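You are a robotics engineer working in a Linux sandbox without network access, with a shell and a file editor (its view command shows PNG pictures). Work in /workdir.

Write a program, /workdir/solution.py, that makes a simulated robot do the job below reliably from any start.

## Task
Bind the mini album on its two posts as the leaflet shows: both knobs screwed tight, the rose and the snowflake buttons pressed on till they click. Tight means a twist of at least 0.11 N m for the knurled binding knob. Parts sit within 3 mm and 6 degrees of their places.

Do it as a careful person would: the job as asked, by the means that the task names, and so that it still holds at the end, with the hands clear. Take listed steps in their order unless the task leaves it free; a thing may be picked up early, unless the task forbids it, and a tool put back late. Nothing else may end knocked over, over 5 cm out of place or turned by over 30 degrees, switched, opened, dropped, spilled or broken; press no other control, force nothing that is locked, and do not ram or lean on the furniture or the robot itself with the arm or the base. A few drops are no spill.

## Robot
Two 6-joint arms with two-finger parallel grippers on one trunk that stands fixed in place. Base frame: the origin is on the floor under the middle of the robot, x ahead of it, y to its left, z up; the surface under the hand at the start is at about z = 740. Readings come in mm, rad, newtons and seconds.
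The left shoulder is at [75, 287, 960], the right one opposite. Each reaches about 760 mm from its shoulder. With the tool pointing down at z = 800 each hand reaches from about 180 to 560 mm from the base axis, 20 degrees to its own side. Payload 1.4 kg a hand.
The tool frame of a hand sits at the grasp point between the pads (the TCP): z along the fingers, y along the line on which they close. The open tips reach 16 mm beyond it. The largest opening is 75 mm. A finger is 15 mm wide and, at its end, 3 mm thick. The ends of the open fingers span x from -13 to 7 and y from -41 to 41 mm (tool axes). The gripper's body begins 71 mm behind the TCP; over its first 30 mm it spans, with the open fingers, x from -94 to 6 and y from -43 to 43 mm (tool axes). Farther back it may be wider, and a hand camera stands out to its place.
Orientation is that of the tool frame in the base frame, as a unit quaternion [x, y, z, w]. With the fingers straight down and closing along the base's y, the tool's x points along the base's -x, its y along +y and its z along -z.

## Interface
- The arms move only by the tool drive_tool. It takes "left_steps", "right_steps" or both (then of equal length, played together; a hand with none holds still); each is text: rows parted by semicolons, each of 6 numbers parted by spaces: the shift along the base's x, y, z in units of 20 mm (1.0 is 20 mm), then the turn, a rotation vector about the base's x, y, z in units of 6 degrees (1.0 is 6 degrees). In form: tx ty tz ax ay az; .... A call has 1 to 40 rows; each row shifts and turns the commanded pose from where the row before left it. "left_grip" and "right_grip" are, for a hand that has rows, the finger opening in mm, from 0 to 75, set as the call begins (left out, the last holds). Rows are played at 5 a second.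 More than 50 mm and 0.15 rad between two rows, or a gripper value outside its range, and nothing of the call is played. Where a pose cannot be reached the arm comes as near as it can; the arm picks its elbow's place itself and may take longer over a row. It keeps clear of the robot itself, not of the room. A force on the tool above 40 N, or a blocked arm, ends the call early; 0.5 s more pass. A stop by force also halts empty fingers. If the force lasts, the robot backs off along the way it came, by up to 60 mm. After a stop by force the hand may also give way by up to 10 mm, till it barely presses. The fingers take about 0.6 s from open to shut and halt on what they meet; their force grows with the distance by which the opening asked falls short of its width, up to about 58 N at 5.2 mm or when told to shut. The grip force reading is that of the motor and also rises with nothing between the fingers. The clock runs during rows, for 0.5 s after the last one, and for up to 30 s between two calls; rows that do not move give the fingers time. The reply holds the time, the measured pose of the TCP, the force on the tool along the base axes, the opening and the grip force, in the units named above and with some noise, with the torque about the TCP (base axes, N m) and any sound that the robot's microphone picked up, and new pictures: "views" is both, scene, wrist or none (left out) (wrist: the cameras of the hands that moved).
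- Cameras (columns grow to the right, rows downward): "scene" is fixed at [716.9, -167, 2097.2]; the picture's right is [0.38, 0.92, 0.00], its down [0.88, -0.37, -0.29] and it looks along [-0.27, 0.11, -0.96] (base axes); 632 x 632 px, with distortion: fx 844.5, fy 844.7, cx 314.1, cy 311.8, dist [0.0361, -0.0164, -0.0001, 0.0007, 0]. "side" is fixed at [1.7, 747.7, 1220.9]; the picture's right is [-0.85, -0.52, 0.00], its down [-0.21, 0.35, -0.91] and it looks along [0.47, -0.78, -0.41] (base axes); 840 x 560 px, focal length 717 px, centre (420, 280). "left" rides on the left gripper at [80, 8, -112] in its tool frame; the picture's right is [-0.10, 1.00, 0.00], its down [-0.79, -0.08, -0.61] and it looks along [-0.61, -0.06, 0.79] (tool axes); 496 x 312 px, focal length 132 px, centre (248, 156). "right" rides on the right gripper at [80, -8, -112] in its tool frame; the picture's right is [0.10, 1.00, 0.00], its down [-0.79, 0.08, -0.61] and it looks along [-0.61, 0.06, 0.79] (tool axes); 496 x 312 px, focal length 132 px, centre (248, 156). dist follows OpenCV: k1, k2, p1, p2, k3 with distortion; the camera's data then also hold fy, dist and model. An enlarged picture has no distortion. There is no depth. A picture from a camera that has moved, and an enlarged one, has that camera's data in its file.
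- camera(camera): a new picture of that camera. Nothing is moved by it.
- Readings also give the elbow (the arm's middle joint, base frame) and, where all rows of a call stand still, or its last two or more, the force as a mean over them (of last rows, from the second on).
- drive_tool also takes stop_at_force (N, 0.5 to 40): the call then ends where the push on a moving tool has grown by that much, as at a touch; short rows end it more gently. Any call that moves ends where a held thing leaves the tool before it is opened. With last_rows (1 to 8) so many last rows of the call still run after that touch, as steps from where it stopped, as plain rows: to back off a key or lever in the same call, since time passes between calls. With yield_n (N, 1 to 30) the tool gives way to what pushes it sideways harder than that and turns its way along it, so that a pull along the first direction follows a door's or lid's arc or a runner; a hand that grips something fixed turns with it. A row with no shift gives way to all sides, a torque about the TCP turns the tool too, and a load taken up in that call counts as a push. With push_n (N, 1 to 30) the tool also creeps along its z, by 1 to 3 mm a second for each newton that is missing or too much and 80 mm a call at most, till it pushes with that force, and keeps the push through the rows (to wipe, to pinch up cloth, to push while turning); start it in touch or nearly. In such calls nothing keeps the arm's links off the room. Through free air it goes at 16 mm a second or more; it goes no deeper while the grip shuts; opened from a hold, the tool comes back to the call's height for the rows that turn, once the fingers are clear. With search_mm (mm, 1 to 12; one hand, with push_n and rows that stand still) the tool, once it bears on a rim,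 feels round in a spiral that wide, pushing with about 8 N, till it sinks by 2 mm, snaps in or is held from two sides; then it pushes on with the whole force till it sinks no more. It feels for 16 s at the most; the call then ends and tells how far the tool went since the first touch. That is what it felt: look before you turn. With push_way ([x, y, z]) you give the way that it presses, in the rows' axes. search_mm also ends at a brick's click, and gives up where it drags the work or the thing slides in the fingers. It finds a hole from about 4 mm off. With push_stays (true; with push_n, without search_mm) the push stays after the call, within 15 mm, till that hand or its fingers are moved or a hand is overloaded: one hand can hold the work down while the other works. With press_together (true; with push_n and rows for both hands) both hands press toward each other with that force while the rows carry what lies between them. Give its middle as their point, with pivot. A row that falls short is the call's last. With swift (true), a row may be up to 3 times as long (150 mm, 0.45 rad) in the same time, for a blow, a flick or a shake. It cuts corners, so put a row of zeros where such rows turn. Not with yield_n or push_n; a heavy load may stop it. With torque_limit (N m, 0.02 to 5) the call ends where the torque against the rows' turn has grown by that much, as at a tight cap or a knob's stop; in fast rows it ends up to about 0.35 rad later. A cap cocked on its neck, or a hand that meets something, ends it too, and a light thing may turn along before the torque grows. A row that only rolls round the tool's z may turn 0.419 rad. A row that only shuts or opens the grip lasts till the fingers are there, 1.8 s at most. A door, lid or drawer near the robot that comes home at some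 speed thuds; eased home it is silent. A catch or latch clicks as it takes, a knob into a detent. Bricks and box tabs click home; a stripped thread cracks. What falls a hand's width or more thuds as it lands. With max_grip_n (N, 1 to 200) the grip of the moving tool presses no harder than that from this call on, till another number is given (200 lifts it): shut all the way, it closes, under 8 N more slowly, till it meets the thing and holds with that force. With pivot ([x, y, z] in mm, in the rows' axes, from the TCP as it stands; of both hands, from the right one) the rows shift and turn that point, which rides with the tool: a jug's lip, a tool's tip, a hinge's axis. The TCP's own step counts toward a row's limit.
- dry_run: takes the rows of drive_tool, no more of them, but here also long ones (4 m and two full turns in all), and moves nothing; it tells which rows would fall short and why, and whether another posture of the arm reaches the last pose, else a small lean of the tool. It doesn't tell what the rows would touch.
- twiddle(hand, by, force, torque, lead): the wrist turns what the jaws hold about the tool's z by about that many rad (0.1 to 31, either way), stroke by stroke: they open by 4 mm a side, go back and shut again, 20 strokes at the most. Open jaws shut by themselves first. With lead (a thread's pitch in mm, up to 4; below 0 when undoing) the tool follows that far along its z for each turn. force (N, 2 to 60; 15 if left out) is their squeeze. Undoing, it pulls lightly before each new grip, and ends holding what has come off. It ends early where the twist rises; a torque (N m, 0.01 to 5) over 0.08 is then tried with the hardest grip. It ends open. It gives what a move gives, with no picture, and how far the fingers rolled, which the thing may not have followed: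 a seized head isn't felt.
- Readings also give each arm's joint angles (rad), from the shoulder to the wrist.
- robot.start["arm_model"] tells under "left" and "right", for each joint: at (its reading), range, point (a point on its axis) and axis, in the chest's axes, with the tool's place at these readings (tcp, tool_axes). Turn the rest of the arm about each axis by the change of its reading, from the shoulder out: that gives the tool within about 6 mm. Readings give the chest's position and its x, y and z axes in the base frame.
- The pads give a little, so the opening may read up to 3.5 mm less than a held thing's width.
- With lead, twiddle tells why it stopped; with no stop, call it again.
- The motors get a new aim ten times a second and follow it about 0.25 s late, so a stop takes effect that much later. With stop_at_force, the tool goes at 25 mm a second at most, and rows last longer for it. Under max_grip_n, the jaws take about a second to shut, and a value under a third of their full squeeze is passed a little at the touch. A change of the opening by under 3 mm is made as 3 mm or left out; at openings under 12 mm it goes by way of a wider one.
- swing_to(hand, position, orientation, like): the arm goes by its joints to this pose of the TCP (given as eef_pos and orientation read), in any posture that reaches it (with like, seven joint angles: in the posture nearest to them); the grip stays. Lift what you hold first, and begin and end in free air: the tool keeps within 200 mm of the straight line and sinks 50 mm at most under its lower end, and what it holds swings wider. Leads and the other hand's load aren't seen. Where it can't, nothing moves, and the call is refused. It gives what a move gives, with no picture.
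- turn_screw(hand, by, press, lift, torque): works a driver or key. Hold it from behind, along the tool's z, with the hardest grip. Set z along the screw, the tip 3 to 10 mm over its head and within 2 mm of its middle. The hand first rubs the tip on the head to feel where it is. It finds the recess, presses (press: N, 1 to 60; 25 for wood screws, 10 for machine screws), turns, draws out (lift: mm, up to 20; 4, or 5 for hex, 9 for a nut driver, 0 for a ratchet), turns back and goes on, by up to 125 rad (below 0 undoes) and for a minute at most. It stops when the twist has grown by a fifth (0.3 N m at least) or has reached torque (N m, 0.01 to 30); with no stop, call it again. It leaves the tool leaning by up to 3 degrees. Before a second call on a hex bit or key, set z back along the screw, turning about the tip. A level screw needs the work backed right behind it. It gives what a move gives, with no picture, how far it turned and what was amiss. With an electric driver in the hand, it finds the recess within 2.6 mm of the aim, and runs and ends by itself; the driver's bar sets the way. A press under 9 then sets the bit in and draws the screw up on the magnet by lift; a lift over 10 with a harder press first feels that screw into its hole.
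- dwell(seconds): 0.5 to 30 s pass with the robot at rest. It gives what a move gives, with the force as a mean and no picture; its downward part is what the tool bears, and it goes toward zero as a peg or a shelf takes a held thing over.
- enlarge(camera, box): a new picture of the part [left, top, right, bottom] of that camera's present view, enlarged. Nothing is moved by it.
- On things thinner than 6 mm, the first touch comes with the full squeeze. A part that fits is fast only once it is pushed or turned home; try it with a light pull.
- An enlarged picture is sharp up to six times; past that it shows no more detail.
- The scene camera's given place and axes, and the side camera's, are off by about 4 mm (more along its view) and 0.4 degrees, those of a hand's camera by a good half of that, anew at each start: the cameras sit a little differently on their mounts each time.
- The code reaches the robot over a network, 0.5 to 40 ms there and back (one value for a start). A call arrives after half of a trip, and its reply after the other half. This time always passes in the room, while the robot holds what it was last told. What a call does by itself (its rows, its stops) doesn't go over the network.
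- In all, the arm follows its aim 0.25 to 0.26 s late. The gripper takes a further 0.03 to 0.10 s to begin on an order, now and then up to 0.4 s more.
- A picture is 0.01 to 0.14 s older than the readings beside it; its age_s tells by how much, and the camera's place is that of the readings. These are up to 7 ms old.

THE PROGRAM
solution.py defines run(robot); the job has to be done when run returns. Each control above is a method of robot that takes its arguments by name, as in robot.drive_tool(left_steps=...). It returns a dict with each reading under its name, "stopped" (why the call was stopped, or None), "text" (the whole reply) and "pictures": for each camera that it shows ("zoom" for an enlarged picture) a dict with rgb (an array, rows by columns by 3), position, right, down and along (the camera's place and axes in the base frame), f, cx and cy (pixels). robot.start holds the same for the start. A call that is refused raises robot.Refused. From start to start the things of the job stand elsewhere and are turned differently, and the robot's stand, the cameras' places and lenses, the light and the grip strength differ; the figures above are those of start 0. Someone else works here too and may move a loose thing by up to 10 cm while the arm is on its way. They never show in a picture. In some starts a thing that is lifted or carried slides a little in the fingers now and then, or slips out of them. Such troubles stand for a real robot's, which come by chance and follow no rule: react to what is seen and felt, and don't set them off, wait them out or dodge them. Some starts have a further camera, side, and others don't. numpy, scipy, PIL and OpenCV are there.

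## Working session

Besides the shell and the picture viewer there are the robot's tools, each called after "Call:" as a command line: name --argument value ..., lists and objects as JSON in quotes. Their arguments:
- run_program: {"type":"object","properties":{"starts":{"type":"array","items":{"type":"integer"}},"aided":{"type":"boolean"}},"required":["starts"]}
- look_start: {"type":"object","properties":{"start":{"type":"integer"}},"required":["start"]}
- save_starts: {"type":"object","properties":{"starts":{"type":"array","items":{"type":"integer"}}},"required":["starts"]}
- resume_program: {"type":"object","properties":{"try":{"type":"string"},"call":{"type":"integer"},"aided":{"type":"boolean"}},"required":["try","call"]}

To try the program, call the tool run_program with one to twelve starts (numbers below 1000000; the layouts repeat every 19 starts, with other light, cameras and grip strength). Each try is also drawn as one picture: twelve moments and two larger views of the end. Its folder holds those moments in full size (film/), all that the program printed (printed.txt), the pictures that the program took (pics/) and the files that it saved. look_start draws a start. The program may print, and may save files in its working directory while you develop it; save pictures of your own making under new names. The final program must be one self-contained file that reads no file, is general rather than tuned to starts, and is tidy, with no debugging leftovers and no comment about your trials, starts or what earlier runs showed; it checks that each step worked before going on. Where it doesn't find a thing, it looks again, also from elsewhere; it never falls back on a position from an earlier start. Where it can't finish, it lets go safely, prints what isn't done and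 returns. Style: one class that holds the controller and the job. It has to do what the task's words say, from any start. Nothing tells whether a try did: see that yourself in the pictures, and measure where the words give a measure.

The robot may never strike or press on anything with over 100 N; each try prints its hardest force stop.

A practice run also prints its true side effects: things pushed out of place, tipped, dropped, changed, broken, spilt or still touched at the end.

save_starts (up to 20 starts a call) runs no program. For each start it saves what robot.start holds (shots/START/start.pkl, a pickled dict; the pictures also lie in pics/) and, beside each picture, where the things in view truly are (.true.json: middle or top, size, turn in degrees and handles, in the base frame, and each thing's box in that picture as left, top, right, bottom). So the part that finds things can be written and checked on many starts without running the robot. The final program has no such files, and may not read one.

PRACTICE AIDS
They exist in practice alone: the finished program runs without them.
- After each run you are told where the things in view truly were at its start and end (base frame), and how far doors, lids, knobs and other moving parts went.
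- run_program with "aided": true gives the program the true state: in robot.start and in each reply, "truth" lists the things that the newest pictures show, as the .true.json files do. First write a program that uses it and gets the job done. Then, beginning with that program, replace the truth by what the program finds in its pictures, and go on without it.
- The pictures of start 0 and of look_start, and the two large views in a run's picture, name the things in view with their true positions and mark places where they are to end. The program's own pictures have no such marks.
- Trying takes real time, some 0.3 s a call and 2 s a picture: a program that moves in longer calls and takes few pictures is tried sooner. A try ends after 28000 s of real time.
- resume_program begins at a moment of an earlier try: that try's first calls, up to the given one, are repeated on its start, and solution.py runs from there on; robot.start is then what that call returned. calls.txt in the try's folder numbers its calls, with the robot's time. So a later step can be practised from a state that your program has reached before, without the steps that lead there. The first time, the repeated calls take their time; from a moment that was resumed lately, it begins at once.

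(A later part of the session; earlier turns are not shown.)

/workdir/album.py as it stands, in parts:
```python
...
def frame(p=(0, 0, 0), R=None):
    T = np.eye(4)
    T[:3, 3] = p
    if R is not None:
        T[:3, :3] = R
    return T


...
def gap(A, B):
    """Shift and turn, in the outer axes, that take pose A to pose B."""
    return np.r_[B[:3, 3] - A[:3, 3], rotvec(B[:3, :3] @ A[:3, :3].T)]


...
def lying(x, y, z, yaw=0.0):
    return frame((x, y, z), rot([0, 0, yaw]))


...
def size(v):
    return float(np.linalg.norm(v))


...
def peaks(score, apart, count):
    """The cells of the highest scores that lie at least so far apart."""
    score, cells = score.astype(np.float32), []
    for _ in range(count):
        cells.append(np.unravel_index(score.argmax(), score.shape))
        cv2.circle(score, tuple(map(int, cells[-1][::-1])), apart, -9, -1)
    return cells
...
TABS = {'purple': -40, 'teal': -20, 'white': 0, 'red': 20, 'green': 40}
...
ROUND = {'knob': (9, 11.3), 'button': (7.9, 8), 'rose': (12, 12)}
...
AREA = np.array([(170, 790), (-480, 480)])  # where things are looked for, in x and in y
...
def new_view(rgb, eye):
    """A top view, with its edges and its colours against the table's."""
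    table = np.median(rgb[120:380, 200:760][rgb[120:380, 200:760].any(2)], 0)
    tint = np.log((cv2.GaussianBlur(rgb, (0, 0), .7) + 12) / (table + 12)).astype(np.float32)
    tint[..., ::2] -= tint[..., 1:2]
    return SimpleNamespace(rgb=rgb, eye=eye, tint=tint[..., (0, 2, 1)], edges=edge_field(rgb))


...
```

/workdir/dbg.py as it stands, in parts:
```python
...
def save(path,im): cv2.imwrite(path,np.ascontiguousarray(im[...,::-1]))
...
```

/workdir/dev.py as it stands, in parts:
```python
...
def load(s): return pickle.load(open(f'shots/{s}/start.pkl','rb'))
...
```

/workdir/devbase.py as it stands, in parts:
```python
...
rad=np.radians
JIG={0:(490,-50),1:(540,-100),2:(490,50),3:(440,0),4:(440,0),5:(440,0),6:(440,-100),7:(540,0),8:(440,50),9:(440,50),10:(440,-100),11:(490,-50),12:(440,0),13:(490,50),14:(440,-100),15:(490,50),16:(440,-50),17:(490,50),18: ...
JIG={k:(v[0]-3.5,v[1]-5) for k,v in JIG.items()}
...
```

```bash
cd /workdir && cat devbase.py dbg.py build.py tmp/full_dev.py tmp/ed.py
```

```text
from album import *
from dbg import *
import copy
rad=np.radians
JIG={0:(490,-50),1:(540,-100),2:(490,50),3:(440,0),4:(440,0),5:(440,0),6:(440,-100),7:(540,0),8:(440,50),9:(440,50),10:(440,-100),11:(490,-50),12:(440,0),13:(490,50),14:(440,-100),15:(490,50),16:(440,-50),17:(490,50),18:(440,0)}
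JIG={k:(v[0]-3.5,v[1]-5) for k,v in JIG.items()}
START=int(os.getcwd().split('start')[-1].split('_')[0]) if 'start' in os.getcwd() else 0
def say(*a):
    with open('log.txt','a') as f: print(*a,file=f)
class Dev(AlbumBinder):
    n=0
    def trace(s,tag,arm,pic=None,fit=None,T=None,hidden=None,**kw):
        if isinstance(pic,dict) and 'rgb' not in pic: return say('  ',tag,*[f'{k}={sixd(v) if k=="miss" else np.round(np.array(v)*1,2)}' for k,v in pic.items()])
        s.n+=1
        if pic is not None: save(f'd{s.n:03d}_{tag}.jpg',draw(pic,[fit] if fit else [],hidden=hidden))
        a=copy.copy(arm); a.picture=None
        dump('log.pkl',dict(n=s.n,tag=tag,arm=copy.deepcopy(a),pic=pic and dict(pic,rgb=cv2.imencode('.jpg',pic['rgb'],[1,95])[1]),fit=fit,T=T,hidden=None if hidden is None else cv2.imencode('.png',hidden)[1],tool=s.tool(arm),width=float(s.read(arm,'width')),stack=s.stack,jig=s.jig,**kw))
        if fit: say(f'[{s.n}]',tag,arm.name,'%.2f %d'%(fit.share,fit.score),sixd(untwist(inv(T)@fit.T)))
    def show(s,arm,tag,T=None):
        say(tag,'t=%.1f'%s.reading['t'],'err',sixd(gap(T,s.tool(arm))) if T is not None else '','F',s.read(arm,'force'),'w',s.read(arm,'width'),s.read(arm,'grasp_force'),s.reading['stopped'] or '')
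    def park(s,a): s.glide(a,frame((230,330*a.side,930))@grip_pose(a.side,rad(15)),grip=75)
    def truth(s,word): return sorted([t for t in s.robot.start['truth'] if word in t['name']],key=lambda t:t['centre'][0])
    def sheet(s,t): return lying(*t['centre'][:2],752,rad(t['yaw']+90))@frame((3.5 if 'page' in t['name'] else 0,0,0))
def guarded(f):
    import traceback
    try: f()
    except Exception: say(traceback.format_exc())
def keep_state(s,name='state.pkl'):
    pickle.dump({k:v for k,v in s.__dict__.items() if k!='robot'},open(name,'wb'))
def resumed(cls,robot,path):
    s=cls.__new__(cls); s.__dict__.update(pickle.load(open(path,'rb'))); s.robot=robot; return s

import time
class Full(Dev):
    t0=time.time()
    def note(s,reply):
        if reply.get('heard') or (reply['stopped'] and 'torque grew' not in reply['stopped']): say('EVENT t=%.0f'%reply['t'],reply.get('heard'),reply['stopped'])
        if 'out of reach' in reply['text']: say('EVENT t=%.0f'%reply['t'],[l for l in reply['text'].split('\n') if 'out of reach' in l])
        if time.time()-s.t0>4300 or reply["t"]>2500: raise RuntimeError('dev cap')
        return super().note(reply)
    def trace(s,tag,a,pic=None,*r,**kw):
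        if tag=='view': s.n+=1; return save(f'd{s.n:03d}_view.jpg',pic.rgb.astype(np.uint8))
        if tag=='seated': return say('seated')
        super().trace(tag,a,pic,*r,**kw)
    def survey(s,*a):
        super().survey(*a); say('SURVEY jig',sixd(untwist(s.jig)),*['%s%s'%(p.kind,np.r_[p.pose[:2,3],np.degrees(heading(p.pose)),p.floor].round().astype(int)) for p in s.loose])
    def persist(s,step,kind,*w):
        say('=====',kind,'t=%.0f wall=%.0f cpu=%.0f calls=%d'%(s.reading['t'],time.time()-s.t0,time.process_time(),s.robot.count),time.strftime('%H:%M'))
        keep_state(s,'state%02d.pkl'%(16-len(s.todo))); super().persist(step,kind,*w)
    def clear_hands(s):
        super().clear_hands(); say('===== END todo',s.todo,'t=%.0f wall=%.0f cpu=%.0f'%(s.reading['t'],time.time()-s.t0,time.process_time()))
class Counted:
    def __init__(s,r): s.r=r; s.count=0; s.start=r.start; s.Refused=r.Refused
    def __getattr__(s,k):
        f=getattr(s.r,k)
        def g(**kw): s.count+=1; return f(**kw)
        return g
import numpy as np, cv2, pickle, os
np.set_printoptions(precision=2,suppress=True,linewidth=190)
def save(path,im): cv2.imwrite(path,np.ascontiguousarray(im[...,::-1]))
def draw(p,fits,k=2,hidden=None):
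    im=cv2.resize(p['rgb'],None,fx=k,fy=k,interpolation=cv2.INTER_CUBIC)
    if hidden is not None: im[cv2.resize(cv2.morphologyEx(hidden,cv2.MORPH_GRADIENT,np.ones((2,2))),None,fx=k,fy=k)>160]=(255,255,0)
    for f in fits:
        for uv,ok,g in zip(f.uv,f.visible,f.good):
            if ok: cv2.circle(im,tuple(np.rint(((uv+.5)*k-.5)*8).astype(int).tolist()),6,(0,255,0) if g else (255,0,0),-1,cv2.LINE_AA,3)
    return im
def dump(name,obj):
    with open(name,'ab') as f: pickle.dump(obj,f)
def undump(name):
    out=[]
    with open(name,'rb') as f:
        while True:
            try: out.append(pickle.load(f))
            except EOFError: return out
def sixd(x): return np.r_[x[:3],np.degrees(x[3:])]
import glob,re
s=''.join(open(f).read() for f in sorted(glob.glob('/workdir/src/*.py')))
open('/workdir/album.py','w').write(s)
out=[];depth=0
for l in s.split('\n'):
    if depth or l.strip().startswith('self.trace(') or l.rstrip().endswith('# dev'):
        depth+=l.count('(')-l.count(')'); continue
    out.append(l)
t='\n'.join(out).replace("    def trace(self, *what):\n        pass\n\n","")
open('/workdir/final.py','w').write(t)
import sys; sys.path.insert(0,'/workdir')
from devbase import *
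cv2.setNumThreads(1)
def run(robot): guarded(Full(Counted(robot)).run)
def sub(f,a,b,n=1):
    p='/workdir/src/'+f; s=open(p).read()
    assert s.count(a)==n,(f,s.count(a),a[:60]); open(p,'w').write(s.replace(a,b))
def func(f,name,new):
    """replace a whole def (method or function) by name"""
    import re
    p='/workdir/src/'+f; s=open(p).read()
    m=re.search(r'^( *)def '+name+r'\(.*?(?=^\1(?:def |@|# -----|class )|^(?:def |class |# -----)|\Z)',s,re.S|re.M)
    assert m,name
    tail=m[0][len(m[0].rstrip('\n')):]
    open(p,'w').write(s[:m.start()]+new.strip('\n')+tail+s[m.end():])
```

```bash
cd /workdir && ls runs/031_start59 runs/031_start70 | head -40; cat runs/031_start59/log.txt; grep -n "SURVEY" runs/031_start70/log.txt; tail -5 runs/031_start70/log.txt; ls runs/*/*view*.jpg | wc -l; ls tmp/*.pkl tmp/*.npz 2>/dev/null; ls tmp/*.py | tr '\n' ' '
```

```text
runs/031_start59:
calls.txt
d001_view.jpg
d002_view.jpg
d003_view.jpg
film
film.png
log.txt
pics
printed.txt
solution.py

runs/031_start70:
calls.txt
d001_view.jpg
d002_view.jpg
d003_view.jpg
d004_fingers.jpg
d005_jig.jpg
d006_jig.jpg
d007_jig.jpg
d008_jig.jpg
d009_jig.jpg
d010_fingers.jpg
d011_jig.jpg
d012_jig.jpg
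d013_jig.jpg
d014_jig.jpg
d015_jig.jpg
d016_purple.jpg
d017_purple.jpg
d018_held.jpg
d019_held.jpg
d020_jig.jpg
d021_held.jpg
d022_jig.jpg
d023_held.jpg
d024_jig.jpg
d025_spacer.jpg
d026_spacer.jpg
===== END todo ['purple', 'spacer', 'teal', 'spacer', 'white', 'spacer', 'red', 'spacer', 'green', 'spacer', 'cover', 'knob', 'knob', 'rose', 'button', 'button'] t=83 wall=638 cpu=164
1:SURVEY jig [503.33  38.82 752.     0.     0.     0.  ] button[ 369 -138    0  740] button[ 329 -201    0  740] cover[499 208   3 740] green[390 335   6 744] knob[ 475 -247    0  740] knob[395  -2   0 740] purple[474 341   6 740] red[560 346   3 740] spacer[ 524 -131    0  740] spacer[ 432 -131    0  744] spacer[ 478 -131   -3  740] spacer[ 570 -131    3  740] spacer[ 616 -131    0  740] teal[584 216   3 740] white[413 201   6 744]
464:SURVEY jig [503.33  38.82 752.     0.     0.     0.  ] button[ 369 -138    0  740] button[ 329 -201    0  740]
   stroke turns=5.96 angle=-75.53 w=16.4 stop=1 at=[ 2.42 -0.29  2.13]
   stroke turns=6.17 angle=-2.04 w=16.8 stop=1 at=[-0.68 -0.14 -3.07]
===== rose t=1465 wall=3612 cpu=192 calls=742 19:03
SURVEY jig [503.33  38.82 752.     0.     0.     0.  ] button[ 369 -138    0  740] button[ 329 -201    0  740]
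===== END todo ['rose', 'button', 'button'] t=1499 wall=3657 cpu=197
66
tmp/L4.pkl
tmp/L4b.pkl
tmp/L9.pkl
tmp/jig.pkl
tmp/ba.py tmp/ba2.py tmp/ba3.py tmp/ba4.py tmp/campose.py tmp/dry.py tmp/e1.py tmp/e2.py tmp/ed.py tmp/ekf.py tmp/full_dev.py tmp/gaps.py tmp/hid.py tmp/hid2.py tmp/i38.py tmp/i38b.py tmp/i39.py tmp/j.py tmp/j2.py tmp/jigfit.py tmp/k.py tmp/kchk.py tmp/kchk2.py tmp/kfit.py tmp/kfit2.py tmp/kv.py tmp/kv2.py tmp/orth.py tmp/p1.py tmp/plan_test.py tmp/r1.py tmp/r2.py tmp/r3.py tmp/r4.py tmp/rdips.py tmp/reach.py tmp/reach2.py tmp/reach3.py tmp/refit.py tmp/sheets_v1.py tmp/simtest.py tmp/small.py tmp/stat.py tmp/stat2.py tmp/stat3.py tmp/stiff.py tmp/sv0.py tmp/sv1.py tmp/sv2.py tmp/sv3.py tmp/t1.py tmp/t2.py tmp/t3.py 
```

View /workdir/runs/031_start59/d003_view.jpg

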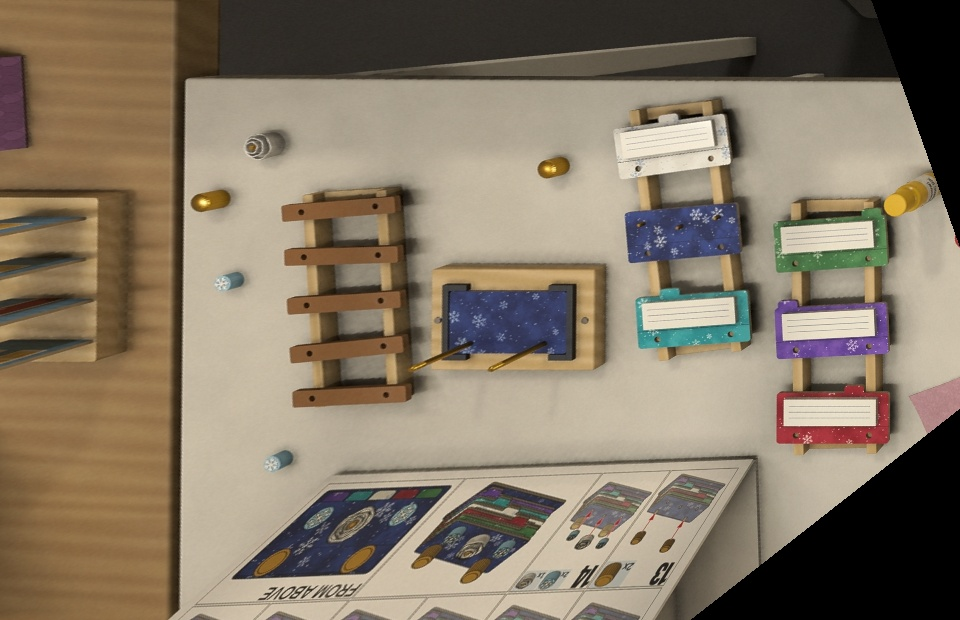

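Call:
save_starts --starts '[58,59,70,100,101,102,103,104,105,106,107,108,109,110,111,112,113,114,115,116]'

```text
shots/58: start.pkl, pics/000_scene.true.json, pics/000_right.true.json, pics/000_left.true.json, pics/000_side.true.json
shots/59: start.pkl, pics/000_scene.true.json, pics/000_right.true.json, pics/000_left.true.json, pics/000_side.true.json
shots/70: start.pkl, pics/000_scene.true.json, pics/000_right.true.json, pics/000_left.true.json, pics/000_side.true.json
shots/100: start.pkl, pics/000_scene.true.json, pics/000_right.true.json, pics/000_left.true.json, pics/000_side.true.json
shots/101: start.pkl, pics/000_scene.true.json, pics/000_right.true.json, pics/000_left.true.json, pics/000_side.true.json
shots/102: start.pkl, pics/000_scene.true.json, pics/000_right.true.json, pics/000_left.true.json, pics/000_side.true.json
shots/103: start.pkl, pics/000_scene.true.json, pics/000_right.true.json, pics/000_left.true.json, pics/000_side.true.json
shots/104: start.pkl, pics/000_scene.true.json, pics/000_right.true.json, pics/000_left.true.json, pics/000_side.true.json
shots/105: start.pkl, pics/000_scene.true.json, pics/000_right.true.json, pics/000_left.true.json, pics/000_side.true.json
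shots/106: start.pkl, pics/000_scene.true.json, pics/000_right.true.json, pics/000_left.true.json, pics/000_side.true.json
shots/107: start.pkl, pics/000_scene.true.json, pics/000_right.true.json, pics/000_left.true.json, pics/000_side.true.json
shots/108: start.pkl, pics/000_scene.true.json, pics/000_right.true.json, pics/000_left.true.json, pics/000_side.true.json
shots/109: start.pkl, pics/000_scene.true.json, pics/000_right.true.json, pics/000_left.true.json, pics/000_side.true.json
shots/110: start.pkl, pics/000_scene.true.json, pics/000_right.true.json, pics/000_left.true.json, pics/000_side.true.json
shots/111: start.pkl, pics/000_scene.true.json, pics/000_right.true.json, pics/000_left.true.json, pics/000_side.true.json
shots/112: start.pkl, pics/000_scene.true.json, pics/000_right.true.json, pics/000_left.true.json, pics/000_side.true.json
shots/113: start.pkl, pics/000_scene.true.json, pics/000_right.true.json, pics/000_left.true.json, pics/000_side.true.json
shots/114: start.pkl, pics/000_scene.true.json, pics/000_right.true.json, pics/000_left.true.json, pics/000_side.true.json
shots/115: start.pkl, pics/000_scene.true.json, pics/000_right.true.json, pics/000_left.true.json, pics/000_side.true.json
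shots/116: start.pkl, pics/000_scene.true.json, pics/000_right.true.json, pics/000_left.true.json, pics/000_side.true.json
```

View /workdir/runs/031_start70/d147_view.jpg

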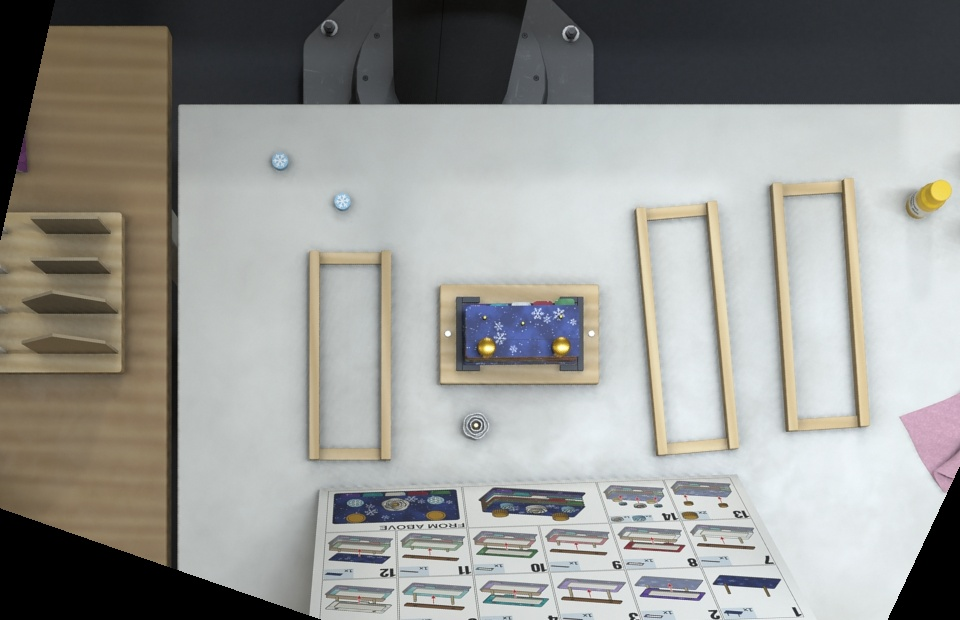

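```bash
cd /workdir && cat > tmp/cams.py <<'E'
import pickle,glob,numpy as np
np.set_printoptions(precision=2,suppress=True)
for d in sorted(glob.glob('/workdir/shots/*/start.pkl'),key=lambda p:int(p.split('/')[-2])):
    s=pickle.load(open(d,'rb')); p=s['pictures']['scene']; e=np.array(p['position']); v=e-(490,0,752)
    print(d.split('/')[-2],int(d.split('/')[-2])%19,e.round(),'elev %.0f az %.0f dist %.0f f %.0f mm/px %.2f'%(np.degrees(np.arctan2(v[2],np.hypot(*v[:2]))),np.degrees(np.arctan2(v[1],v[0])),np.linalg.norm(v),p['f'],np.linalg.norm(v)/p['f']),p['rgb'].shape[:2],'side' in s['pictures'])
E
python tmp/cams.py; cat tmp/sv3.py; ls runs | grep -E "^02[5-9]|^030" | tr '\n' ' '
```

```text
0 0 [ 717. -167. 2097.] elev 78 az -36 dist 1374 f 844 mm/px 1.63 (632, 632) True
1 1 [ 217. -260. 1832.] elev 71 az -136 dist 1144 f 669 mm/px 1.71 (632, 632) True
2 2 [ 198. -322. 1808.] elev 68 az -132 dist 1142 f 825 mm/px 1.39 (632, 632) True
3 3 [ 584.   39. 1777.] elev 84 az 23 dist 1030 f 702 mm/px 1.47 (632, 632) True
4 4 [ 684.   99. 1775.] elev 78 az 27 dist 1046 f 722 mm/px 1.45 (632, 632) True
5 5 [ 648.   96. 1750.] elev 80 az 31 dist 1015 f 618 mm/px 1.64 (632, 632) True
6 6 [ 622. -162. 1741.] elev 78 az -51 dist 1011 f 747 mm/px 1.35 (632, 632) True
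7 7 [ 174.  248. 1802.] elev 69 az 142 dist 1124 f 686 mm/px 1.64 (632, 632) True
8 8 [ 646. -488. 1548.] elev 57 az -72 dist 947 f 626 mm/px 1.51 (632, 632) True
9 9 [   9.  378. 2096.] elev 66 az 142 dist 1477 f 844 mm/px 1.75 (632, 632) True
10 10 [ 490.   65. 1771.] elev 86 az 90 dist 1021 f 682 mm/px 1.50 (632, 632) True
11 11 [  95.  217. 1829.] elev 67 az 151 dist 1168 f 645 mm/px 1.81 (632, 632) True
12 12 [ 228. -733. 1346.] elev 37 az -110 dist 979 f 714 mm/px 1.37 (632, 632) True
13 13 [ 217.  250. 1759.] elev 70 az 138 dist 1073 f 621 mm/px 1.73 (632, 632) True
14 14 [   2.  197. 2090.] elev 69 az 158 dist 1438 f 844 mm/px 1.70 (632, 632) True
15 15 [  74.  281. 2133.] elev 70 az 146 dist 1469 f 832 mm/px 1.77 (632, 632) True
16 16 [ 643.   74. 1715.] elev 80 az 26 dist 978 f 613 mm/px 1.59 (632, 632) True
17 17 [ 657. -509. 1700.] elev 61 az -72 dist 1089 f 676 mm/px 1.61 (632, 632) True
18 18 [ 691. -156. 1736.] elev 75 az -38 dist 1017 f 617 mm/px 1.65 (632, 632) True
58 1 [ 605. -618. 1540.] elev 51 az -79 dist 1008 f 572 mm/px 1.76 (632, 632) True
59 2 [ 154.  808. 1364.] elev 35 az 113 dist 1067 f 775 mm/px 1.38 (632, 632) True
70 13 [ 722.  -77. 2070.] elev 79 az -18 dist 1340 f 844 mm/px 1.59 (632, 632) True
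100 5 [  76. -133. 1771.] elev 67 az -162 dist 1108 f 718 mm/px 1.54 (632, 632) True
101 6 [ 360.  216. 1738.] elev 76 az 121 dist 1017 f 712 mm/px 1.43 (632, 632) True
102 7 [ 215.  123. 1821.] elev 74 az 156 dist 1111 f 606 mm/px 1.83 (632, 632) True
103 8 [ 638.  100. 1799.] elev 80 az 34 dist 1062 f 646 mm/px 1.64 (632, 632) True
104 9 [ 339.  260. 2151.] elev 78 az 120 dist 1431 f 770 mm/px 1.86 (632, 632) True
105 10 [ 195. -276. 1753.] elev 68 az -137 dist 1080 f 685 mm/px 1.58 (632, 632) True
106 11 [ 632.  -31. 2147.] elev 84 az -12 dist 1403 f 844 mm/px 1.66 (632, 632) True
107 12 [  59. -672. 1361.] elev 37 az -123 dist 1004 f 762 mm/px 1.32 (632, 632) True
108 13 [ 579.  -13. 1830.] elev 85 az -8 dist 1082 f 625 mm/px 1.73 (632, 632) True
109 14 [ 294.  231. 1789.] elev 74 az 130 dist 1080 f 753 mm/px 1.43 (632, 632) True
110 15 [ 554. -437. 1566.] elev 62 az -82 dist 926 f 614 mm/px 1.51 (632, 632) True
111 16 [ 649.  -69. 1716.] elev 80 az -24 dist 979 f 772 mm/px 1.27 (632, 632) True
112 17 [ 433. -634. 1591.] elev 53 az -95 dist 1053 f 730 mm/px 1.44 (632, 632) True
113 18 [ 612.  -92. 1827.] elev 82 az -37 dist 1085 f 615 mm/px 1.76 (632, 632) True
114 0 [ 124.  306. 1786.] elev 65 az 140 dist 1139 f 692 mm/px 1.65 (632, 632) True
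115 1 [ 699.  742. 1379.] elev 39 az 74 dist 993 f 796 mm/px 1.25 (632, 632) True
116 2 [ 507. -631. 1647.] elev 55 az -88 dist 1095 f 773 mm/px 1.42 (632, 632) True
from sv0 import *
import time
for s in STARTS:
    t0=time.time(); v,cam=top(s); V=TopView(v,np.array(cam['position'])); tr=truth(s); out=[]
    for k in ['knob','button','rose']:
        n=1 if k=='rose' else 2
        r=find_round(V,k,n+1)
        errs=[min((size(gap(T,P)[:2]) for kk,T in tr if kk==k)) for sc,P in r]
        out+=[k]+['%.2f e%.0f%s'%(x[0],e,np.round(x[1][:2,3]) if e>20 else '') for x,e in zip(r,errs)]
    print(s,*out,sep=' | ')
025_start12 025_start2 025_start20 025_start22 025_start24 025_start26 025_start29 025_start33 025_start35 025_start37 025_start8 025_start9 026_start0 027_start0 028_start38 028_start39 028_start40 028_start41 028_start44 028_start45 028_start46 028_start48 028_start52 028_start55 029_start39 030_start3 
```

```bash
cd /workdir && cat tmp/sv0.py; ls runs/031_start59/pics | head -30; python - <<'E'
import json
for s in (13,70):
    t=json.load(open(f'/workdir/shots/{s}/pics/000_scene.true.json'))
    t=t if isinstance(t,list) else t.get('things',t)
    for x in t: print(s,x['name'],x.get('centre'),x.get('yaw'))
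E
ls runs/02[58]*/*view*.jpg runs/031*/*view*.jpg | tr '\n' ' '
```

```text
import sys; sys.path.insert(0,'/workdir')
from devbase import *
import dev
STARTS=[2,8,9,12,20,22,24,26,29,33,35,37]
def top(s):
    im=cv2.imread(f'runs/025_start{s}/top.png')[...,::-1].astype(np.float32)
    x,y=np.meshgrid(*[np.arange(*e) for e in AREA],indexing='ij')
    return cv2.remap(im,((y+420)/.75).astype(np.float32),((x-180)/.75).astype(np.float32),cv2.INTER_LINEAR), pickle.load(open(f'runs/025_start{s}/cam.pkl','rb'))
def truth(s):
    out=[]
    for t in dev.truth(s%19):
        n=t['name']
        k=[k for k in ['purple','teal','white','red','green','front cover','spacer','knob','rose','button'] if k in n and ('page' in n or k not in TABS)]
        if not k: continue
        k=k[0].replace('front ','')
        T=lying(*t['centre'][:2],752,rad(t['yaw']+90))@frame((3.5 if 'page' in n else 0,0,0)) if k not in ROUND else frame((*t['centre'][:2],740))
        out.append((k,T))
    return out
if __name__=='__main__':
    res={}
    for s in STARTS:
        v,cam=top(s); eye=np.array(cam['position'])
        tab=np.median(v[100:400,200:760].reshape(-1,3),0)
        L=np.log((cv2.GaussianBlur(v,(0,0),1)+12)/(tab+12))
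        def at(P):
            P=eye+(P-eye)*((752-eye[2])/(P[:,2]-eye[2]))[:,None]
            return sample(L,np.c_[P[:,1]-AREA[1][0],P[:,0]-AREA[0][0]][None])[0]
        for k,T in truth(s):
            P={'spacer':[(0,y,4) for y in range(-25,25,3)],'knob':[(x,y,10) for x in(-4,0,4) for y in(-4,0,4)],'button':[(x,y,7) for x in(-3,0,3) for y in(-3,0,3)],'rose':[(x,y,12) for x in(-4,0,4) for y in(-4,0,4)]}.get(k,[(15,y,2.5) for y in range(-25,25,3)])
            c=np.median(at(put(T,P)),0); res.setdefault(k,[]).append([c[0]-c[1],c[2]-c[1],c[1]])
        J=lying(*JIG[s%19],752); c=np.median(at(put(J,[(-43,y,0) for y in range(-60,60,5)])),0); res.setdefault('wood',[]).append([c[0]-c[1],c[2]-c[1],c[1]])
        print(s,tab)
    for k,r in res.items():
        r=np.array(r); print(k,len(r),np.median(r,0),np.percentile(r,10,0),np.percentile(r,90,0))
000_left.json
000_left.png
000_right.json
000_right.png
000_scene.json
000_scene.png
000_side.json
000_side.png
004_zoom.json
004_zoom.png
005_zoom.json
005_zoom.png
006_zoom.json
006_zoom.png
007_zoom.json
007_zoom.png
008_zoom.json
008_zoom.png
009_zoom.json
009_zoom.png
013_zoom.json
013_zoom.png
014_zoom.json
014_zoom.png
015_zoom.json
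015_zoom.png
016_zoom.json
016_zoom.png
017_zoom.json
017_zoom.png
13 purple album page [454.0, 347.0, 755.0] -85.0
13 spacer strip [415.0, -125.0, 754.0] -89.0
13 teal album page [564.0, 221.0, 755.0] -88.0
13 spacer strip [461.0, -125.0, 754.0] -92.0
13 white album page [393.0, 206.0, 755.0] -84.0
13 spacer strip [507.0, -125.0, 754.0] -90.0
13 red album page [540.0, 353.0, 755.0] -88.0
13 spacer strip [553.0, -125.0, 754.0] -88.0
13 green album page [368.0, 342.0, 755.0] -84.0
13 spacer strip [599.0, -125.0, 754.0] -91.0
13 album front cover [482.0, 214.0, 756.0] -87.0
13 knurled binding knob [379.0, 4.0, 747.0] -52.0
13 knurled binding knob [458.0, -241.0, 747.0] -46.0
13 paper rose [578.0, 1.0, 747.0] 176.0
13 snowflake button [311.0, -195.0, 744.0] 122.0
13 snowflake button [352.0, -133.0, 744.0] -171.0
70 purple album page [454.0, 347.0, 755.0] -85.0
70 spacer strip [415.0, -125.0, 754.0] -89.0
70 teal album page [564.0, 221.0, 755.0] -88.0
70 spacer strip [461.0, -125.0, 754.0] -92.0
70 white album page [393.0, 206.0, 755.0] -84.0
70 spacer strip [507.0, -125.0, 754.0] -90.0
70 red album page [540.0, 353.0, 755.0] -88.0
70 spacer strip [553.0, -125.0, 754.0] -88.0
70 green album page [368.0, 342.0, 755.0] -84.0
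70 spacer strip [599.0, -125.0, 754.0] -91.0
70 album front cover [482.0, 214.0, 756.0] -87.0
70 knurled binding knob [379.0, 4.0, 747.0] -52.0
70 knurled binding knob [458.0, -241.0, 747.0] -46.0
70 paper rose [578.0, 1.0, 747.0] 176.0
70 snowflake button [311.0, -195.0, 744.0] 122.0
70 snowflake button [352.0, -133.0, 744.0] -171.0
runs/028_start38/d001_view.jpg runs/028_start39/d001_view.jpg runs/028_start40/d001_view.jpg runs/028_start40/d002_view.jpg runs/028_start40/d003_view.jpg runs/028_start40/d034_view.jpg runs/028_start40/d035_view.jpg runs/028_start41/d001_view.jpg runs/028_start44/d001_view.jpg runs/028_start44/d096_view.jpg runs/028_start44/d100_view.jpg runs/028_start44/d104_view.jpg runs/028_start44/d108_view.jpg runs/028_start44/d112_view.jpg runs/028_start44/d116_view.jpg runs/028_start44/d120_view.jpg runs/028_start44/d124_view.jpg runs/028_start44/d128_view.jpg runs/028_start45/d001_view.jpg runs/028_start45/d136_view.jpg runs/028_start45/d137_view.jpg runs/028_start45/d138_view.jpg runs/028_start46/d001_view.jpg runs/028_start46/d076_view.jpg runs/028_start46/d080_view.jpg runs/028_start46/d084_view.jpg runs/028_start46/d088_view.jpg runs/028_start46/d092_view.jpg runs/028_start46/d096_view.jpg runs/028_start46/d100_view.jpg runs/028_start46/d104_view.jpg runs/028_start46/d108_view.jpg runs/028_start48/d001_view.jpg runs/028_start52/d001_view.jpg runs/028_start55/d001_view.jpg runs/028_start55/d135_view.jpg runs/028_start55/d142_view.jpg runs/028_start55/d145_view.jpg runs/031_start58/d001_view.jpg runs/031_start59/d001_view.jpg runs/031_start59/d002_view.jpg runs/031_start59/d003_view.jpg runs/031_start61/d001_view.jpg runs/031_start62/d001_view.jpg runs/031_start66/d001_view.jpg runs/031_start68/d001_view.jpg runs/031_start69/d001_view.jpg runs/031_start69/d104_view.jpg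 runs/031_start69/d108_view.jpg runs/031_start69/d111_view.jpg runs/031_start69/d137_view.jpg runs/031_start70/d001_view.jpg runs/031_start70/d002_view.jpg runs/031_start70/d003_view.jpg runs/031_start70/d147_view.jpg runs/031_start70/d148_view.jpg runs/031_start70/d149_view.jpg runs/031_start72/d001_view.jpg runs/031_start73/d001_view.jpg runs/031_start74/d001_view.jpg runs/031_start75/d001_view.jpg 
```

```bash
cd /workdir && cat > tmp/vd.py <<'E'
import sys; sys.path.insert(0,'/workdir')
from devbase import *
import json,glob
def truth(s):
    t=json.load(open(f'/workdir/shots/{s%19}/pics/000_scene.true.json'))
    t=t if isinstance(t,list) else t.get('things',t)
    import dev
    out=[('jig',lying(*JIG[s%19],752))]
    for t in dev.truth(s%19):
        n=t['name']
        k=[k for k in ['purple','teal','white','red','green','front cover','spacer','knob','rose','button'] if k in n and ('page' in n or k not in TABS)]
        if not k: continue
        k=k[0].replace('front ','')
        T=lying(*t['centre'][:2],752,rad(t['yaw']+90))@frame((3.5 if 'page' in n else 0,0,0)) if k not in ROUND else frame((*t['centre'][:2],740))
        out.append((k,T))
    return out
def views():
    out=[]
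    for s in [2,8,9,12,20,22,24,26,29,33,35,37]:
        im=cv2.imread(f'/workdir/runs/025_start{s}/top.png')[...,::-1].astype(np.float32)
        x,y=np.meshgrid(*[np.arange(*e) for e in AREA],indexing='ij')
        out.append((s,cv2.remap(im,((y+420)/.75).astype(np.float32),((x-180)/.75).astype(np.float32),cv2.INTER_LINEAR), np.array(pickle.load(open(f'/workdir/runs/025_start{s}/cam.pkl','rb'))['position'])))
    for f in sorted(glob.glob('/workdir/runs/0[23]*_start*/d001_view.jpg')):
        d=os.path.dirname(f); s=int(d.split('start')[-1])
        if int(d.split('/')[-1][:3]) in (26,27,29,30): continue
        out.append((s,cv2.imread(f)[...,::-1].astype(np.float32),np.array(json.load(open(d+'/pics/000_scene.json'))['position'])))
    return out
def elev(e): v=e-(490,0,752); return np.degrees(np.arctan2(v[2],np.hypot(*v[:2])))
if __name__=='__main__':
    rows=[]
    for s,rgb,eye in views():
        tr=truth(s); ims=[]
        for k,T in tr:
            if k in ROUND:
                P=T[:3,3]+(0,0,7); P=eye+(P-eye)*(752-eye[2])/(P[2]-eye[2]); c=P[:2]-AREA[:,0]
                ims.append((k,cv2.getRectSubPix(rgb,(64,64),(float(c[1]),float(c[0])))))
        im=np.hstack([i for k,i in sorted(ims,key=lambda t:t[0])]); cv2.putText(im,'%d %d'%(s,elev(eye)),(1,10),0,.35,(255,0,0)); rows.append(im)
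    while len(rows)%4: rows.append(rows[0]*0)
    save('/workdir/tmp/m.png',np.vstack([np.hstack(rows[i:i+4]) for i in range(0,len(rows),4)]).astype(np.uint8))
E
python tmp/vd.py; cat runs/031_start59/pics/000_scene.json | head -c 600
```

```text
{"position": [154.5, 807.5, 1364.1], "right": [-0.9415, -0.3371, 0.0], "down": [-0.1923, 0.5371, -0.8213], "along": [0.2768, -0.7733, -0.5704], "f": 774.7, "cx": 314.1, "cy": 311.8, "fy": 774.8, "dist": [0.0361, -0.0164, -0.0001, 0.0007, 0], "model": "radial", "age_s": 0.103}
```

View /workdir/tmp/m.png

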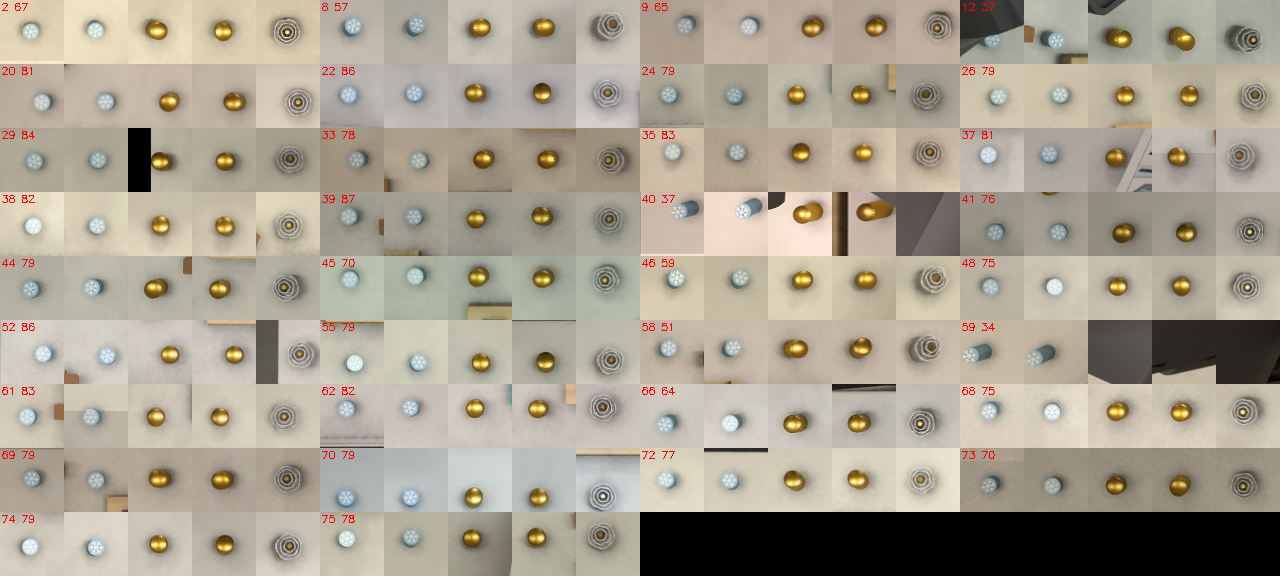

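```bash
cd /workdir && nproc && cat > tmp/vr.py <<'E'
from vd import *
import album, multiprocessing as mp
cv2.setNumThreads(1)
def allviews():
    V=[v for v in views() if v[0] not in (40,59)]
    for s,f in [(40,'028_start40/d003'),(40,'028_start40/d002'),(59,'031_start59/d003'),(59,'031_start59/d002'),(70,'031_start70/d147')]:
        V.append((s,cv2.imread(f'/workdir/runs/{f}_view.jpg')[...,::-1].astype(np.float32),np.array(json.load(open(f'/workdir/runs/{f.split("/")[0]}/pics/000_scene.json'))['position'])))
    return V
def scored(f,*a):
    got={}
    def pk(score,apart,count):
        c=peaks(score,apart,count); got['s']=[score[x] for x in c]; return c
    album.peaks=pk
    r=f(*a); return list(zip(got['s'],r))
def one(v):
    s,rgb,eye=v; V=new_view(rgb,eye); tr=truth(s); out=['%3d el%2d'%(s,elev(eye))]
    for k in KINDS:
        n=sum(kk==k for kk,_ in tr)
        r=scored(find_round,V,k,n+2,-9) if k in ROUND else scored(find_flat,V,k,np.radians(np.arange(-12,13,1.5) if k=='jig' else np.arange(-30,31,3)),n+1,-9)
        e=[min(size(gap(T,P)[:2]) for kk,T in tr if kk==k) for _,P in r]
        good=[x[0] for x,d in zip(r,e) if d<25]; bad=[x for x,d in zip(r,e) if d>=25]
        out.append('%s %s/%.2f'%(k[:3],'%.2f'%min(good) if len(good)>=n else 'miss',bad[0][0] if bad else 0))
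    return ' | '.join(out)
KINDS=sys.argv[1].split(',')
with mp.Pool(4) as p: print('\n'.join(p.map(one,sorted(allviews(),key=lambda v:elev(v[2])))))
E
cd tmp && time python vr.py knob,button,rose,jig,spacer,white,cover,teal
```

```text
2multiprocessing.pool.RemoteTraceback: 
"""
Traceback (most recent call last):
  File "/workdir/tmp/vr.py", line 20, in one
    e=[min(size(gap(T,P)[:2]) for kk,T in tr if kk==k) for _,P in r]
       ~~~^^^^^^^^^^^^^^^^^^^^^^^^^^^^^^^^^^^^^^^^^^^^
ValueError: min() iterable argument is empty
"""

The above exception was the direct cause of the following exception:

Traceback (most recent call last):
  File "/workdir/tmp/vr.py", line 25, in <module>
    with mp.Pool(4) as p: print('\n'.join(p.map(one,sorted(allviews(),key=lambda v:elev(v[2])))))
                                          ~~~~~^^^^^^^^^^^^^^^^^^^^^^^^^^^^^^^^^^^^^^^^^^^^^^^^
ValueError: min() iterable argument is empty

real	0m9.178s
user	0m12.092s
sys	0m2.542s
```

```bash
cd /workdir/tmp && sed -i 's/e=\[min(size(gap(T,P)\[:2\]) for kk,T in tr if kk==k) for _,P in r\]/e=[min([size(gap(T,P)[:2]) for kk,T in tr if kk==k]+[99]) for _,P in r]/; s/if len(good)>=n else/if len(good)>=max(n,1) else/; s/mp.Pool(4)/mp.Pool(2)/' vr.py && time python vr.py knob,button,rose,jig,spacer,white,cover,teal
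```

```text
Still running in the background as job /tmp/bash_jobs.1000/b9b8e5026c26 (pid 8699).
```

```bash
cd /workdir && grep -v "^   aim" runs/031_start58/log.txt | tail -42 | cut -c1-220
```

```text
SURVEY jig [ 533.18 -108.3   752.      0.      0.      0.  ] button[ 451 -366    0  740] button[ 413 -242    0  740] cover[533  44  -3 740] green[418 199  -3 744] knob[ 368 -293    0  740] knob[ 642 -124    0  740] purpl
[2] fingers right 0.93 68 [-2.89  1.2  -0.13 -0.01  0.    0.01]
[3] jig right 0.93 134 [ 3.95 10.13  0.87  0.28 -0.12  4.03]
[4] jig right 0.90 140 [-1.16 -0.56 -0.35 -0.14  0.66  0.06]
[5] jig right 0.93 161 [-0.36 -0.55  0.66 -0.01 -0.19  0.14]
[6] jig right 0.93 155 [ 1.11  0.46 -0.08 -0.08  0.2  -0.03]
[7] jig right 0.90 157 [ 0.68 -0.28  0.21  0.01 -0.05 -0.05]
[8] fingers left 0.94 51 [ 2.24  1.2  -3.88 -0.01 -0.    0.01]
[9] jig left 0.84 142 [ 1.4   7.14 -3.08 -0.25  2.61  1.16]
[10] jig left 0.85 138 [ 1.91 -0.52  1.66 -0.3  -0.31 -0.26]
[11] jig left 0.93 139 [-0.35 -0.28 -1.94  0.01  0.06 -0.04]
[12] jig left 0.80 141 [-0.56  0.11  0.59  0.07 -0.13  0.12]
[13] jig left 0.75 132 [ 0.94  0.01  2.    0.08 -0.39  0.31]
===== purple t=92 wall=512 cpu=78 calls=32 18:13
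   plan leans=[35 24] cost=11.9 bends=[0.71 1.77] relay=0
[14] purple right 0.96 141 [-0.22  1.1   4.53  0.63 -0.14 -1.41]
[15] purple right 0.91 134 [ 0.94  1.4   0.33  0.37 -0.08  0.04]
   down miss=[-0.05  1.6   2.7   0.34 -0.21 -0.04]
   shut miss=[ 1.32  2.36  2.77  0.43 -0.42  0.11] w=-1.65
[16] held right 0.90 99 [ 0.29  1.17 -0.68  0.02  0.42  0.24]
[17] held right 0.90 95 [-0.01  0.05  0.06  0.12  0.25  0.02]
[18] jig right 0.83 73 [ 0.88  0.47  0.24 -0.17  0.04  0.19]
   dip miss=[-0.52  0.44 -0.   -0.3   0.   -0.01] at=[-1.15 -1.08] z=-5.44
   deeper offset=[ -0.86   0.57 -10.22] z=-10.22
   deeper offset=[ -1.04   0.62 -17.72] z=-17.72
   deeper offset=[ -0.64   0.99 -31.46] z=-31.46
   tamp offset=[-2.98 -0.56 32.39]
   tamped z=0.75
seated
===== spacer t=154 wall=612 cpu=87 calls=61 18:14
   plan leans=[20 20] cost=5.0 bends=[0.88 1.4 ] relay=0
[19] spacer right 0.93 80 [-0.65 -0.93  0.49 -0.56 -0.06 -1.05]
[20] spacer right 0.92 103 [-0.12 -0.63 -0.3  -0.37 -0.03 -0.11]
   down miss=[ 1.92 -0.87  3.54  0.06 -0.34  0.03]
   shut miss=[ 4.94 -1.16  5.17  0.28 -0.92 -0.44] w=-16.4
   plan leans=[25 20] cost=6.39 bends=[0.89 1.45] relay=0
[21] spacer right 0.91 107 [ 18.95   0.42 -12.12  -0.22   0.8    1.02]
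===== END todo ['spacer', 'teal', 'spacer', 'white', 'spacer', 'red', 'spacer', 'green', 'spacer', 'cover', 'knob', 'knob', 'rose', 'button', 'button'] t=180 wall=646 cpu=93
```

```bash
cat /tmp/bash_jobs.1000/b9b8e5026c26/stdout /tmp/bash_jobs.1000/b9b8e5026c26/stderr
```

```text
 59 el34 | kno miss/0.57 | but miss/0.51 | ros miss/0.48 | jig 1.00/0.68 | spa miss/1.63 | whi miss/1.33 | cov miss/1.28 | tea miss/1.24
 59 el34 | kno miss/0.56 | but miss/0.38 | ros miss/0.06 | jig 0.90/0.59 | spa miss/1.48 | whi miss/0.87 | cov miss/1.20 | tea miss/1.20
 40 el37 | kno miss/0.54 | but miss/0.48 | ros miss/0.49 | jig 1.12/0.69 | spa miss/1.71 | whi miss/1.04 | cov miss/1.43 | tea miss/1.33
 40 el37 | kno miss/0.53 | but miss/0.39 | ros miss/0.10 | jig 1.06/0.64 | spa miss/1.53 | whi miss/0.84 | cov miss/1.38 | tea miss/1.38
 12 el37 | kno miss/0.59 | but miss/0.40 | ros miss/0.55 | jig 1.22/0.69 | spa miss/1.63 | whi miss/1.39 | cov miss/1.42 | tea miss/1.35
 58 el51 | kno miss/0.58 | but miss/0.50 | ros miss/0.47 | jig 1.41/0.64 | spa miss/1.54 | whi miss/1.43 | cov miss/1.37 | tea miss/1.41
  8 el57 | kno miss/0.67 | but miss/0.55 | ros miss/0.53 | jig 1.40/0.65 | spa miss/1.59 | whi miss/1.46 | cov miss/1.43 | tea miss/1.47
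 46 el59 | kno miss/0.65 | but miss/0.51 | ros miss/0.51 | jig 1.40/0.64 | spa miss/1.55 | whi miss/1.47 | cov miss/1.41 | tea miss/1.42
 66 el64 | kno miss/0.65 | but miss/0.36 | ros miss/0.45 | jig 1.47/0.78 | spa miss/1.61 | whi miss/1.50 | cov miss/1.55 | tea miss/1.42
  9 el65 | kno miss/0.64 | but miss/0.57 | ros miss/0.47 | jig 1.52/0.79 | spa miss/1.57 | whi miss/1.51 | cov miss/1.57 | tea miss/1.49
  2 el67 | kno miss/0.65 | but miss/0.64 | ros miss/0.49 | jig 1.58/0.79 | spa miss/1.69 | whi miss/1.32 | cov miss/1.56 | tea miss/1.47
 45 el70 | kno miss/0.67 | but miss/0.52 | ros miss/0.48 | jig 1.44/0.78 | spa miss/1.55 | whi miss/1.52 | cov miss/1.49 | tea miss/1.33
 73 el70 | kno miss/0.65 | but miss/0.46 | ros miss/0.47 | jig 1.51/0.77 | spa miss/1.53 | whi miss/1.42 | cov miss/1.51 | tea miss/1.45
 68 el75 | kno miss/0.66 | but miss/0.58 | ros miss/0.38 | jig 1.58/0.78 | spa miss/1.68 | whi miss/1.39 | cov miss/1.53 | tea miss/1.47
 48 el75 | kno miss/0.69 | but miss/0.59 | ros miss/0.28 | jig 1.67/0.84 | spa miss/1.52 | whi miss/1.49 | cov miss/1.41 | tea miss/1.45
 41 el76 | kno miss/0.70 | but miss/0.56 | ros miss/0.40 | jig 1.59/0.76 | spa miss/1.43 | whi miss/1.37 | cov miss/1.47 | tea miss/1.47
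 72 el77 | kno miss/0.64 | but miss/0.46 | ros miss/0.48 | jig 1.61/0.83 | spa miss/1.58 | whi miss/1.28 | cov miss/1.53 | tea miss/1.38
 75 el78 | kno miss/0.72 | but miss/0.63 | ros miss/0.52 | jig 1.60/0.78 | spa miss/1.51 | whi miss/1.49 | cov miss/1.50 | tea miss/1.44
 33 el78 | kno miss/0.71 | but miss/0.55 | ros miss/0.47 | jig 1.52/0.85 | spa miss/1.52 | whi miss/1.50 | cov miss/1.49 | tea miss/1.55
 44 el79 | kno miss/0.70 | but miss/0.50 | ros miss/0.46 | jig 1.58/0.78 | spa miss/1.55 | whi miss/1.47 | cov miss/1.44 | tea miss/1.51
 69 el79 | kno miss/0.68 | but miss/0.57 | ros miss/0.50 | jig 1.57/0.77 | spa miss/1.49 | whi miss/1.48 | cov miss/1.46 | tea miss/1.46
 70 el79 | kno miss/0.67 | but miss/0.52 | ros miss/0.17 | jig 1.64/0.77 | spa miss/1.55 | whi miss/1.49 | cov miss/1.51 | tea miss/1.45
 70 el79 | kno miss/0.10 | but miss/0.52 | ros miss/0.18 | jig 1.35/0.58 | spa miss/0.74 | whi miss/0.47 | cov miss/1.16 | tea miss/0.41
 24 el79 | kno miss/0.71 | but miss/0.58 | ros miss/0.46 | jig 1.57/0.77 | spa miss/1.54 | whi miss/1.47 | cov miss/1.52 | tea miss/1.55
 26 el79 | kno miss/0.72 | but miss/0.59 | ros miss/0.52 | jig 1.58/0.77 | spa miss/1.57 | whi miss/1.44 | cov miss/1.51 | tea miss/1.39
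 55 el79 | kno miss/0.72 | but miss/0.59 | ros miss/0.52 | jig 1.61/0.77 | spa miss/1.55 | whi miss/1.44 | cov miss/1.46 | tea miss/1.50
 74 el79 | kno miss/0.74 | but miss/0.58 | ros miss/0.52 | jig 1.64/0.77 | spa miss/1.56 | whi miss/1.43 | cov miss/1.51 | tea miss/1.54
 20 el81 | kno miss/0.71 | but miss/0.58 | ros miss/0.53 | jig 1.54/0.87 | spa miss/1.55 | whi miss/1.51 | cov miss/1.52 | tea miss/1.55
 37 el81 | kno miss/0.68 | but miss/0.60 | ros miss/0.52 | jig 1.57/0.74 | spa miss/1.57 | whi miss/1.51 | cov miss/1.50 | tea miss/1.50
 62 el82 | kno miss/0.71 | but miss/0.53 | ros miss/0.53 | jig 1.61/0.77 | spa miss/1.53 | whi miss/1.48 | cov miss/1.52 | tea miss/1.45
 38 el82 | kno miss/0.65 | but miss/0.64 | ros miss/0.53 | jig 1.65/0.76 | spa miss/1.51 | whi miss/1.38 | cov miss/1.52 | tea miss/1.45
 61 el83 | kno miss/0.62 | but miss/0.60 | ros miss/0.50 | jig 1.65/0.79 | spa miss/1.49 | whi miss/1.40 | cov miss/1.44 | tea miss/1.41
 35 el83 | kno miss/0.75 | but miss/0.61 | ros miss/0.47 | jig 1.64/0.73 | spa miss/1.55 | whi miss/1.29 | cov miss/1.48 | tea miss/1.47
 29 el84 | kno miss/0.71 | but miss/0.62 | ros miss/0.49 | jig 1.59/0.82 | spa miss/1.52 | whi miss/1.40 | cov miss/1.44 | tea miss/1.46
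 22 el86 | kno miss/0.74 | but miss/0.60 | ros miss/0.51 | jig 1.59/0.76 | spa miss/1.54 | whi miss/1.51 | cov miss/1.45 | tea miss/1.55
 52 el86 | kno miss/0.67 | but miss/0.53 | ros miss/0.44 | jig 1.60/0.83 | spa miss/1.56 | whi miss/1.43 | cov miss/1.55 | tea miss/1.36
 39 el87 | kno miss/0.68 | but miss/0.49 | ros miss/0.50 | jig 1.47/0.80 | spa miss/1.46 | whi miss/1.52 | cov miss/1.46 | tea miss/1.39

real	12m7.428s
user	21m45.347s
sys	0m9.034s
```

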